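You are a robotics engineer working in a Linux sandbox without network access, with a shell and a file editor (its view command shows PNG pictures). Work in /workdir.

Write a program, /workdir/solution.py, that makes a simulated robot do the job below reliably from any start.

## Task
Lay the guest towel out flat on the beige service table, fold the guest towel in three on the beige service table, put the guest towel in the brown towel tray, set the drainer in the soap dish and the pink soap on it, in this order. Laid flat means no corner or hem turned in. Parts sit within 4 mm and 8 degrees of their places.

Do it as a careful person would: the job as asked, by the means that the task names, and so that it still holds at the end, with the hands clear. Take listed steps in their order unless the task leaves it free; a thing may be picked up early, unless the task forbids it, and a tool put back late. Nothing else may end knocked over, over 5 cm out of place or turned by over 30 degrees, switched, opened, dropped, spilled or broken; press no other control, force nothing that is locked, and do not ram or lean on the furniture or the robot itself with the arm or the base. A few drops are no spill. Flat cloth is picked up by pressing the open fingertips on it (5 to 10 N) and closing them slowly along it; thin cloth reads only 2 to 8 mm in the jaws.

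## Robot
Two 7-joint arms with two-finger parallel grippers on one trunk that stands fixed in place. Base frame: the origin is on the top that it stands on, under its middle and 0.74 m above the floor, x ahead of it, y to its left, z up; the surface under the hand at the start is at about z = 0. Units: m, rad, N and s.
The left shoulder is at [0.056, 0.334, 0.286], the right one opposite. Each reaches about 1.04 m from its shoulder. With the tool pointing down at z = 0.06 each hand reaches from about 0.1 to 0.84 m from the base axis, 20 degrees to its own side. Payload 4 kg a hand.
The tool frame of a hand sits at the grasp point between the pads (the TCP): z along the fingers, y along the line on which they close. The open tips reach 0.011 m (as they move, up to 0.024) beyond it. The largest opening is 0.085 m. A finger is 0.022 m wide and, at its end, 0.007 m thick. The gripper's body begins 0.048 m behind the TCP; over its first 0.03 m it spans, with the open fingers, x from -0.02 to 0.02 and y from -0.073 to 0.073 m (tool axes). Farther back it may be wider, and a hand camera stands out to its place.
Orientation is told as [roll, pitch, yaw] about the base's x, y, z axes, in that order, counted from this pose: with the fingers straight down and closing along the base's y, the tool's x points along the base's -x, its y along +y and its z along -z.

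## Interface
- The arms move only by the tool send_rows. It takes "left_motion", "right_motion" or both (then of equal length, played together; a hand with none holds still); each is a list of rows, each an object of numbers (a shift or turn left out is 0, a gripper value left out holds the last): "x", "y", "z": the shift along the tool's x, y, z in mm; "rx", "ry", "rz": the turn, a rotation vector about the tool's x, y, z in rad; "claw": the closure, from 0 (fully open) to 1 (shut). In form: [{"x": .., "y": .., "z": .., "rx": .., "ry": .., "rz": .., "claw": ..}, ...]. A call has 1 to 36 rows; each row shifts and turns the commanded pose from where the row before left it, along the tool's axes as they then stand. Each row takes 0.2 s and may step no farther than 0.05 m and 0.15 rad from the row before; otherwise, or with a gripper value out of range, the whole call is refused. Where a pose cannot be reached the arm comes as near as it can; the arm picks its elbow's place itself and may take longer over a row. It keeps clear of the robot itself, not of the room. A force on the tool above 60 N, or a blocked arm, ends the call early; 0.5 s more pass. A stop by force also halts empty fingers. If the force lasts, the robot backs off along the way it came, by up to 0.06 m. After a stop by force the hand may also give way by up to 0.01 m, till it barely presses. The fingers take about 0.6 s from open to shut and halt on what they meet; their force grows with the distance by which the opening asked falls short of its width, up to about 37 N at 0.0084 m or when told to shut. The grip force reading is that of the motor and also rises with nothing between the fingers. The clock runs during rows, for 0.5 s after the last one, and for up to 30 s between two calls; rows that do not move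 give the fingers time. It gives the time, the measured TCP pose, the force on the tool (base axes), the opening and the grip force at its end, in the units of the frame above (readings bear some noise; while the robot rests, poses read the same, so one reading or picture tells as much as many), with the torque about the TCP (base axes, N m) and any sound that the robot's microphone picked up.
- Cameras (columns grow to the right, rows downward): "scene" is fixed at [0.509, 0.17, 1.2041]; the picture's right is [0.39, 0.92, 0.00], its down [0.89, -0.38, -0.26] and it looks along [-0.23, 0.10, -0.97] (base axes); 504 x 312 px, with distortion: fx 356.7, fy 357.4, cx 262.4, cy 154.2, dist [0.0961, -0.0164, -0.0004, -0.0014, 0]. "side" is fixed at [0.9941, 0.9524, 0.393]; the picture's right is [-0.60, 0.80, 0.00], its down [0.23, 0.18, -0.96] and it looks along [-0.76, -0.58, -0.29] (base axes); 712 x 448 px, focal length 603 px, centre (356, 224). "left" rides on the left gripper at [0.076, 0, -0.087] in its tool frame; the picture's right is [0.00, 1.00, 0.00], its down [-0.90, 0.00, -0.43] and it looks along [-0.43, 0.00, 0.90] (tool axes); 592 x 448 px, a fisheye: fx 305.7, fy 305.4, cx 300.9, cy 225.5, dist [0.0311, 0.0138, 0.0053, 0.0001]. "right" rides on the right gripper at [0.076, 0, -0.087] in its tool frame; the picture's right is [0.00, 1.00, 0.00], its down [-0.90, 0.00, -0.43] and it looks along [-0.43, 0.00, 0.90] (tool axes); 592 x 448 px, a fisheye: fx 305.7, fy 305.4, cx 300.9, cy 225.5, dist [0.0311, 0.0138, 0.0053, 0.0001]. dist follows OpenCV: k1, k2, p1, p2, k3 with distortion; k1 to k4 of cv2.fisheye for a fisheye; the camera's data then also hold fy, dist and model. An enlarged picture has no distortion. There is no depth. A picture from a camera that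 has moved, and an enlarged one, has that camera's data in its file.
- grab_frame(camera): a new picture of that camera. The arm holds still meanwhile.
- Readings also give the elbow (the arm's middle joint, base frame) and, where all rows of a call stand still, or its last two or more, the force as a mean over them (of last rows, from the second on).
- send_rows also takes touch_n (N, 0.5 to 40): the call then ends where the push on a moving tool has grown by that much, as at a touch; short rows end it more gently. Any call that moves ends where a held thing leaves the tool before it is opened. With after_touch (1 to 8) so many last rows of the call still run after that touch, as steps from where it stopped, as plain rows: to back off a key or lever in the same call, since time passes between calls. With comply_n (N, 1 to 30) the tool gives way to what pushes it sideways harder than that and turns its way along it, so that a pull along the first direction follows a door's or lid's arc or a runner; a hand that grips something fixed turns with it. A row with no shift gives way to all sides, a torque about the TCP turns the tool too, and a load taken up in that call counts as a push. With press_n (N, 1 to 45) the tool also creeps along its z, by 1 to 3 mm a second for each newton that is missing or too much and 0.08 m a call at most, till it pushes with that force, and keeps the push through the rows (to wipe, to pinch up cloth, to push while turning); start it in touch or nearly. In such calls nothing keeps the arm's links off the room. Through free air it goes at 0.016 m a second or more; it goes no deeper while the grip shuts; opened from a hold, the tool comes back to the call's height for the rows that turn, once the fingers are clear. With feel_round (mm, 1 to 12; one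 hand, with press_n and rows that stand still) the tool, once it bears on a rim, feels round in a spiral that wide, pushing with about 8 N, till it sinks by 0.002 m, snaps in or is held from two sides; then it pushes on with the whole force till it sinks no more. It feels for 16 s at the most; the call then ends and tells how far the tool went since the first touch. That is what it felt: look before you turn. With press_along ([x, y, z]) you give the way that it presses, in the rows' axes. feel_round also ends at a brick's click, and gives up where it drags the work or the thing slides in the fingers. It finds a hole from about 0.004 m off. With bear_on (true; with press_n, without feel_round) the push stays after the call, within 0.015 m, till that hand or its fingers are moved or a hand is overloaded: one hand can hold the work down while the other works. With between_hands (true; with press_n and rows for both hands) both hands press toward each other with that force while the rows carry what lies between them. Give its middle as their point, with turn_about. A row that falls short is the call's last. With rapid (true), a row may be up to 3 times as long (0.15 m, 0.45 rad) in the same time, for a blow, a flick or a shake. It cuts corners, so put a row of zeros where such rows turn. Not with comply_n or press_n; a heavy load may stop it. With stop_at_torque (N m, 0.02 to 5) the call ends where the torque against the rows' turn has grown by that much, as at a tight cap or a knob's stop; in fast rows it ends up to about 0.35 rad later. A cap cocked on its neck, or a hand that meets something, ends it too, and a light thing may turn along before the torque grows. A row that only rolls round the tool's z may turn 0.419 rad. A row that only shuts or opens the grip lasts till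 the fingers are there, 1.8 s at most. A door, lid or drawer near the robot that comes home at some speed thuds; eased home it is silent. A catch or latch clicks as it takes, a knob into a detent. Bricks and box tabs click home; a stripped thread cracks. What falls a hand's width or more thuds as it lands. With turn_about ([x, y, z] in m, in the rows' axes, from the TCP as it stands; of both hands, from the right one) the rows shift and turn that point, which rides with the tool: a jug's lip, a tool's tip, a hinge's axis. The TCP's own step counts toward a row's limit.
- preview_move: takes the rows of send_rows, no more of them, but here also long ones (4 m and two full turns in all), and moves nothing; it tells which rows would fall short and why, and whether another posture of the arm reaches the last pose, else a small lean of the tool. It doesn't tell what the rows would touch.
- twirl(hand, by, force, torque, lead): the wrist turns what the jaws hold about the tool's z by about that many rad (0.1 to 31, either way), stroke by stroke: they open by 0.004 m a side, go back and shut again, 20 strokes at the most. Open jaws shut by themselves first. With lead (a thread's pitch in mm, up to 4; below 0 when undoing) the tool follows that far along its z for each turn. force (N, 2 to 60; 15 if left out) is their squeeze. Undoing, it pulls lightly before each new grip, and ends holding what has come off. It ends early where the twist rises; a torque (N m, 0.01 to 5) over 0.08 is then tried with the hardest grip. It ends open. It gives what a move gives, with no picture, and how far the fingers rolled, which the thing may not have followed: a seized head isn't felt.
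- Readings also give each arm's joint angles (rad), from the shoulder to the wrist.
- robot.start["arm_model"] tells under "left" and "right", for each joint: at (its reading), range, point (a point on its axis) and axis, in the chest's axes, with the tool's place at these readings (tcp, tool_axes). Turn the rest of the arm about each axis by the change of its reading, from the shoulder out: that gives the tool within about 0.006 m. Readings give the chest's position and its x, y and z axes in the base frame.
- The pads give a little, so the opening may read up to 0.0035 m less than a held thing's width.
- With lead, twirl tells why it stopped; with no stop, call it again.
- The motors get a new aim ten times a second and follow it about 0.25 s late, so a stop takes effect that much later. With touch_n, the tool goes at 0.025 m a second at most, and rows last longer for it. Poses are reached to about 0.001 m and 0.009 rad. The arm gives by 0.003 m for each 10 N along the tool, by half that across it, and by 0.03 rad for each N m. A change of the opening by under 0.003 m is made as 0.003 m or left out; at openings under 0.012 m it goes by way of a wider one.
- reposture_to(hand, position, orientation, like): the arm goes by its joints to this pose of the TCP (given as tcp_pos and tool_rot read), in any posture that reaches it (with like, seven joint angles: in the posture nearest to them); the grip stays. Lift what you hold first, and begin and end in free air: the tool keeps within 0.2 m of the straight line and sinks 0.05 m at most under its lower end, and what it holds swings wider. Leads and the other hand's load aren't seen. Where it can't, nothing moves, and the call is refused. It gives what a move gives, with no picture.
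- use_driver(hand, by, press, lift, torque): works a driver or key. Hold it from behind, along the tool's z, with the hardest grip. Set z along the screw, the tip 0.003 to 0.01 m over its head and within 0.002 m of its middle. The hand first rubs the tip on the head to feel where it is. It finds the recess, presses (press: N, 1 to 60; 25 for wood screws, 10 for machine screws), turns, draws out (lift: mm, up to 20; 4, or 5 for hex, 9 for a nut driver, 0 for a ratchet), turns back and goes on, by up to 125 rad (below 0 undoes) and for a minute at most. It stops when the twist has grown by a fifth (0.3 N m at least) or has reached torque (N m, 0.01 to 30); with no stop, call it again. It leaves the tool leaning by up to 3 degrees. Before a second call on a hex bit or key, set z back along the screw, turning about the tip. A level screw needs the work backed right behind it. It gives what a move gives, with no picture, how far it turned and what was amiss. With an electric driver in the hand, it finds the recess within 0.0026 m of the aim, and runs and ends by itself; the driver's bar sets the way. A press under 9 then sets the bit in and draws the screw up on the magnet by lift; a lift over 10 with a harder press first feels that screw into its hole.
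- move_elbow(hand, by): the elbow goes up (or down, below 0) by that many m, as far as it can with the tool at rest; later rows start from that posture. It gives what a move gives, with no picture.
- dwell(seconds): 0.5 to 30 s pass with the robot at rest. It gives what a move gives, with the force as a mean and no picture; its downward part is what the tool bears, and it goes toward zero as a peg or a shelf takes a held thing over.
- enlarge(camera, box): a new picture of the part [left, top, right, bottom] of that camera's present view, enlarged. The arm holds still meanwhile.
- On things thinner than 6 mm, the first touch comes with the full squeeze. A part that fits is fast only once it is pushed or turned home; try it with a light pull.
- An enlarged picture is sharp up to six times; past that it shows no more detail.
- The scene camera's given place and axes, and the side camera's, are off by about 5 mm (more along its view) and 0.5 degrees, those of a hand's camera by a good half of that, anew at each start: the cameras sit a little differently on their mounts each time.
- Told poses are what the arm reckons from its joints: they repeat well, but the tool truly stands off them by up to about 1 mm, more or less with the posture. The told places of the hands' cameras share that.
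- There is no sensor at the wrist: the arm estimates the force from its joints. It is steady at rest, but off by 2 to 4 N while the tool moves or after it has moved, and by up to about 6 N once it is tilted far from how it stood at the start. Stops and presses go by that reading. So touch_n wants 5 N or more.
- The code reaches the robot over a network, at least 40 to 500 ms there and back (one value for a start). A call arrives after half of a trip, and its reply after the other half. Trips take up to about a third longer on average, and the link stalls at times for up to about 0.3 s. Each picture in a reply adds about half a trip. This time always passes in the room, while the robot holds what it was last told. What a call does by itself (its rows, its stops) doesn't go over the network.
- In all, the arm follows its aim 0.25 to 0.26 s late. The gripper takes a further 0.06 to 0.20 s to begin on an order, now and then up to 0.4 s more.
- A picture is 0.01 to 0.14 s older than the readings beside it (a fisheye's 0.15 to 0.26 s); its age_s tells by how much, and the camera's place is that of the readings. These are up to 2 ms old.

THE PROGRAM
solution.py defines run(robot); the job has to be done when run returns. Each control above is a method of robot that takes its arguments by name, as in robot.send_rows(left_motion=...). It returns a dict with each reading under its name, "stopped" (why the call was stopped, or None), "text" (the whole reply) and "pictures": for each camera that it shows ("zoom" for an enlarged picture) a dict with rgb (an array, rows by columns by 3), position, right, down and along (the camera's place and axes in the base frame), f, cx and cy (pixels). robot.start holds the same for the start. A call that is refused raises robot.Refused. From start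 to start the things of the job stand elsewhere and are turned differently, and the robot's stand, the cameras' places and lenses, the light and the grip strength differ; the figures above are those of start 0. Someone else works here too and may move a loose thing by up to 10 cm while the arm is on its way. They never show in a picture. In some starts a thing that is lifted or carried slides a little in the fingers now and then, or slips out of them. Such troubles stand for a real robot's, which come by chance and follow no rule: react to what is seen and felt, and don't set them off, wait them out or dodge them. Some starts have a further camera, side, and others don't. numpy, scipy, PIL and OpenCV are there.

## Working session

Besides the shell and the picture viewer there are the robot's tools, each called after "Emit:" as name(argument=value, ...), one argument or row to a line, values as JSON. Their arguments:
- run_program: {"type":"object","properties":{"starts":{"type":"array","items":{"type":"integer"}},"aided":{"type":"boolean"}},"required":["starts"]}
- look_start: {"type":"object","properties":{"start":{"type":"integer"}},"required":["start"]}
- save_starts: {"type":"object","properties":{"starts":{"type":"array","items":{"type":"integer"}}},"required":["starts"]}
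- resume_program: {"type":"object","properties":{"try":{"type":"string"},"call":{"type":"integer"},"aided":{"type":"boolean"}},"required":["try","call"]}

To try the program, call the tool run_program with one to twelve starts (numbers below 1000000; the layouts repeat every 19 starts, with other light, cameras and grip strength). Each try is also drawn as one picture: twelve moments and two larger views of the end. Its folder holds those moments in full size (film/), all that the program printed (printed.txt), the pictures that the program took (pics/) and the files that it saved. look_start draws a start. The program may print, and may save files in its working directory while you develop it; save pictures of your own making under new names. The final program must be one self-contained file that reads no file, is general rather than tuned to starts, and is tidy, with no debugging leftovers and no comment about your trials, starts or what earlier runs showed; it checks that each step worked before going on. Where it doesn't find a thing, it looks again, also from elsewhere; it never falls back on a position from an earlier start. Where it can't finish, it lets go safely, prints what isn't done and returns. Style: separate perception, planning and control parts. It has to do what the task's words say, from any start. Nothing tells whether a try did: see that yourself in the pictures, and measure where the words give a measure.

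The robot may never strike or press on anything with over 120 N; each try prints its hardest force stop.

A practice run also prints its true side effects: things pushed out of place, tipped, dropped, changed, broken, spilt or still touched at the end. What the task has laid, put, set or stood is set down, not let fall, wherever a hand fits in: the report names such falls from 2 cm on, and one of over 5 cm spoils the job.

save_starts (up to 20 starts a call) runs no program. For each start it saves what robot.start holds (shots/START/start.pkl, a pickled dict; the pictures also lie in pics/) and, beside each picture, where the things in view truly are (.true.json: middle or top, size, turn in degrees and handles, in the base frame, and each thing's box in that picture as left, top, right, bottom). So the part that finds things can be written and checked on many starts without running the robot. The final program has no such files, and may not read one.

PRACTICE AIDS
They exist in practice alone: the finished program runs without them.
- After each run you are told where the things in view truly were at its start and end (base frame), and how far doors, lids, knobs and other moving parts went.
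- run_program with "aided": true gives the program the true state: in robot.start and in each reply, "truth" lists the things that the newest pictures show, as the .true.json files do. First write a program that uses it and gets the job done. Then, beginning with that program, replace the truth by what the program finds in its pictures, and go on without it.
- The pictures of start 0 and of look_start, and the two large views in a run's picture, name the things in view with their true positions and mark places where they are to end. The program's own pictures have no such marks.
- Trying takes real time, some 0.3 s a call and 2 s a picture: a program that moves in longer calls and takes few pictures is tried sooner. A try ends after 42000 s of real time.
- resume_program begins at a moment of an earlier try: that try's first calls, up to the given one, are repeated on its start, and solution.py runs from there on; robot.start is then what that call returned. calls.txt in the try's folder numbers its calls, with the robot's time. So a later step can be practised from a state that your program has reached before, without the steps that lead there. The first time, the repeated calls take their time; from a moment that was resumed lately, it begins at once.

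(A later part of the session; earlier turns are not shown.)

View /workdir/runs/038_start1060/film.png

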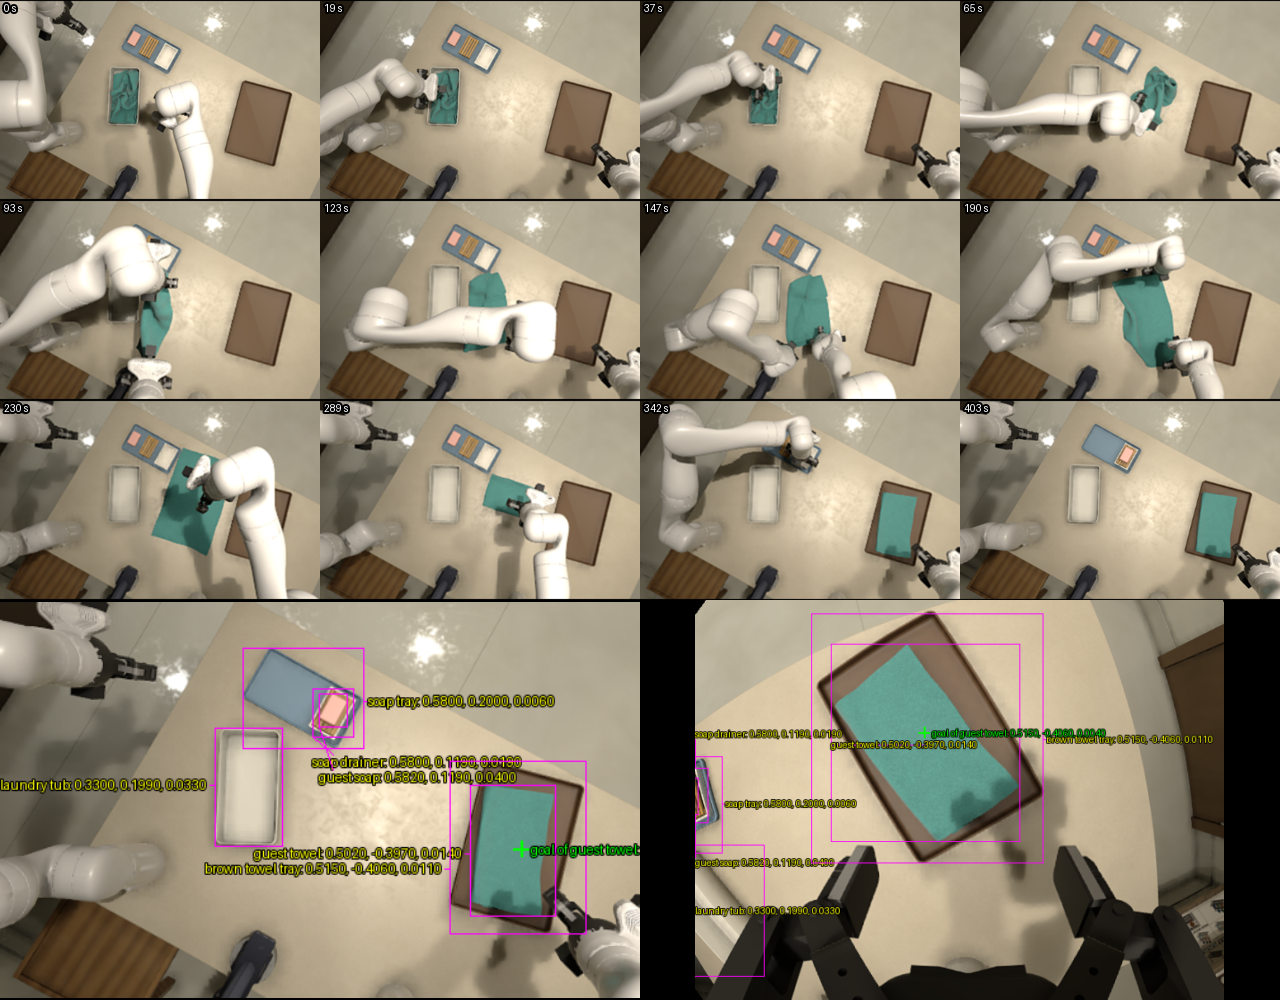

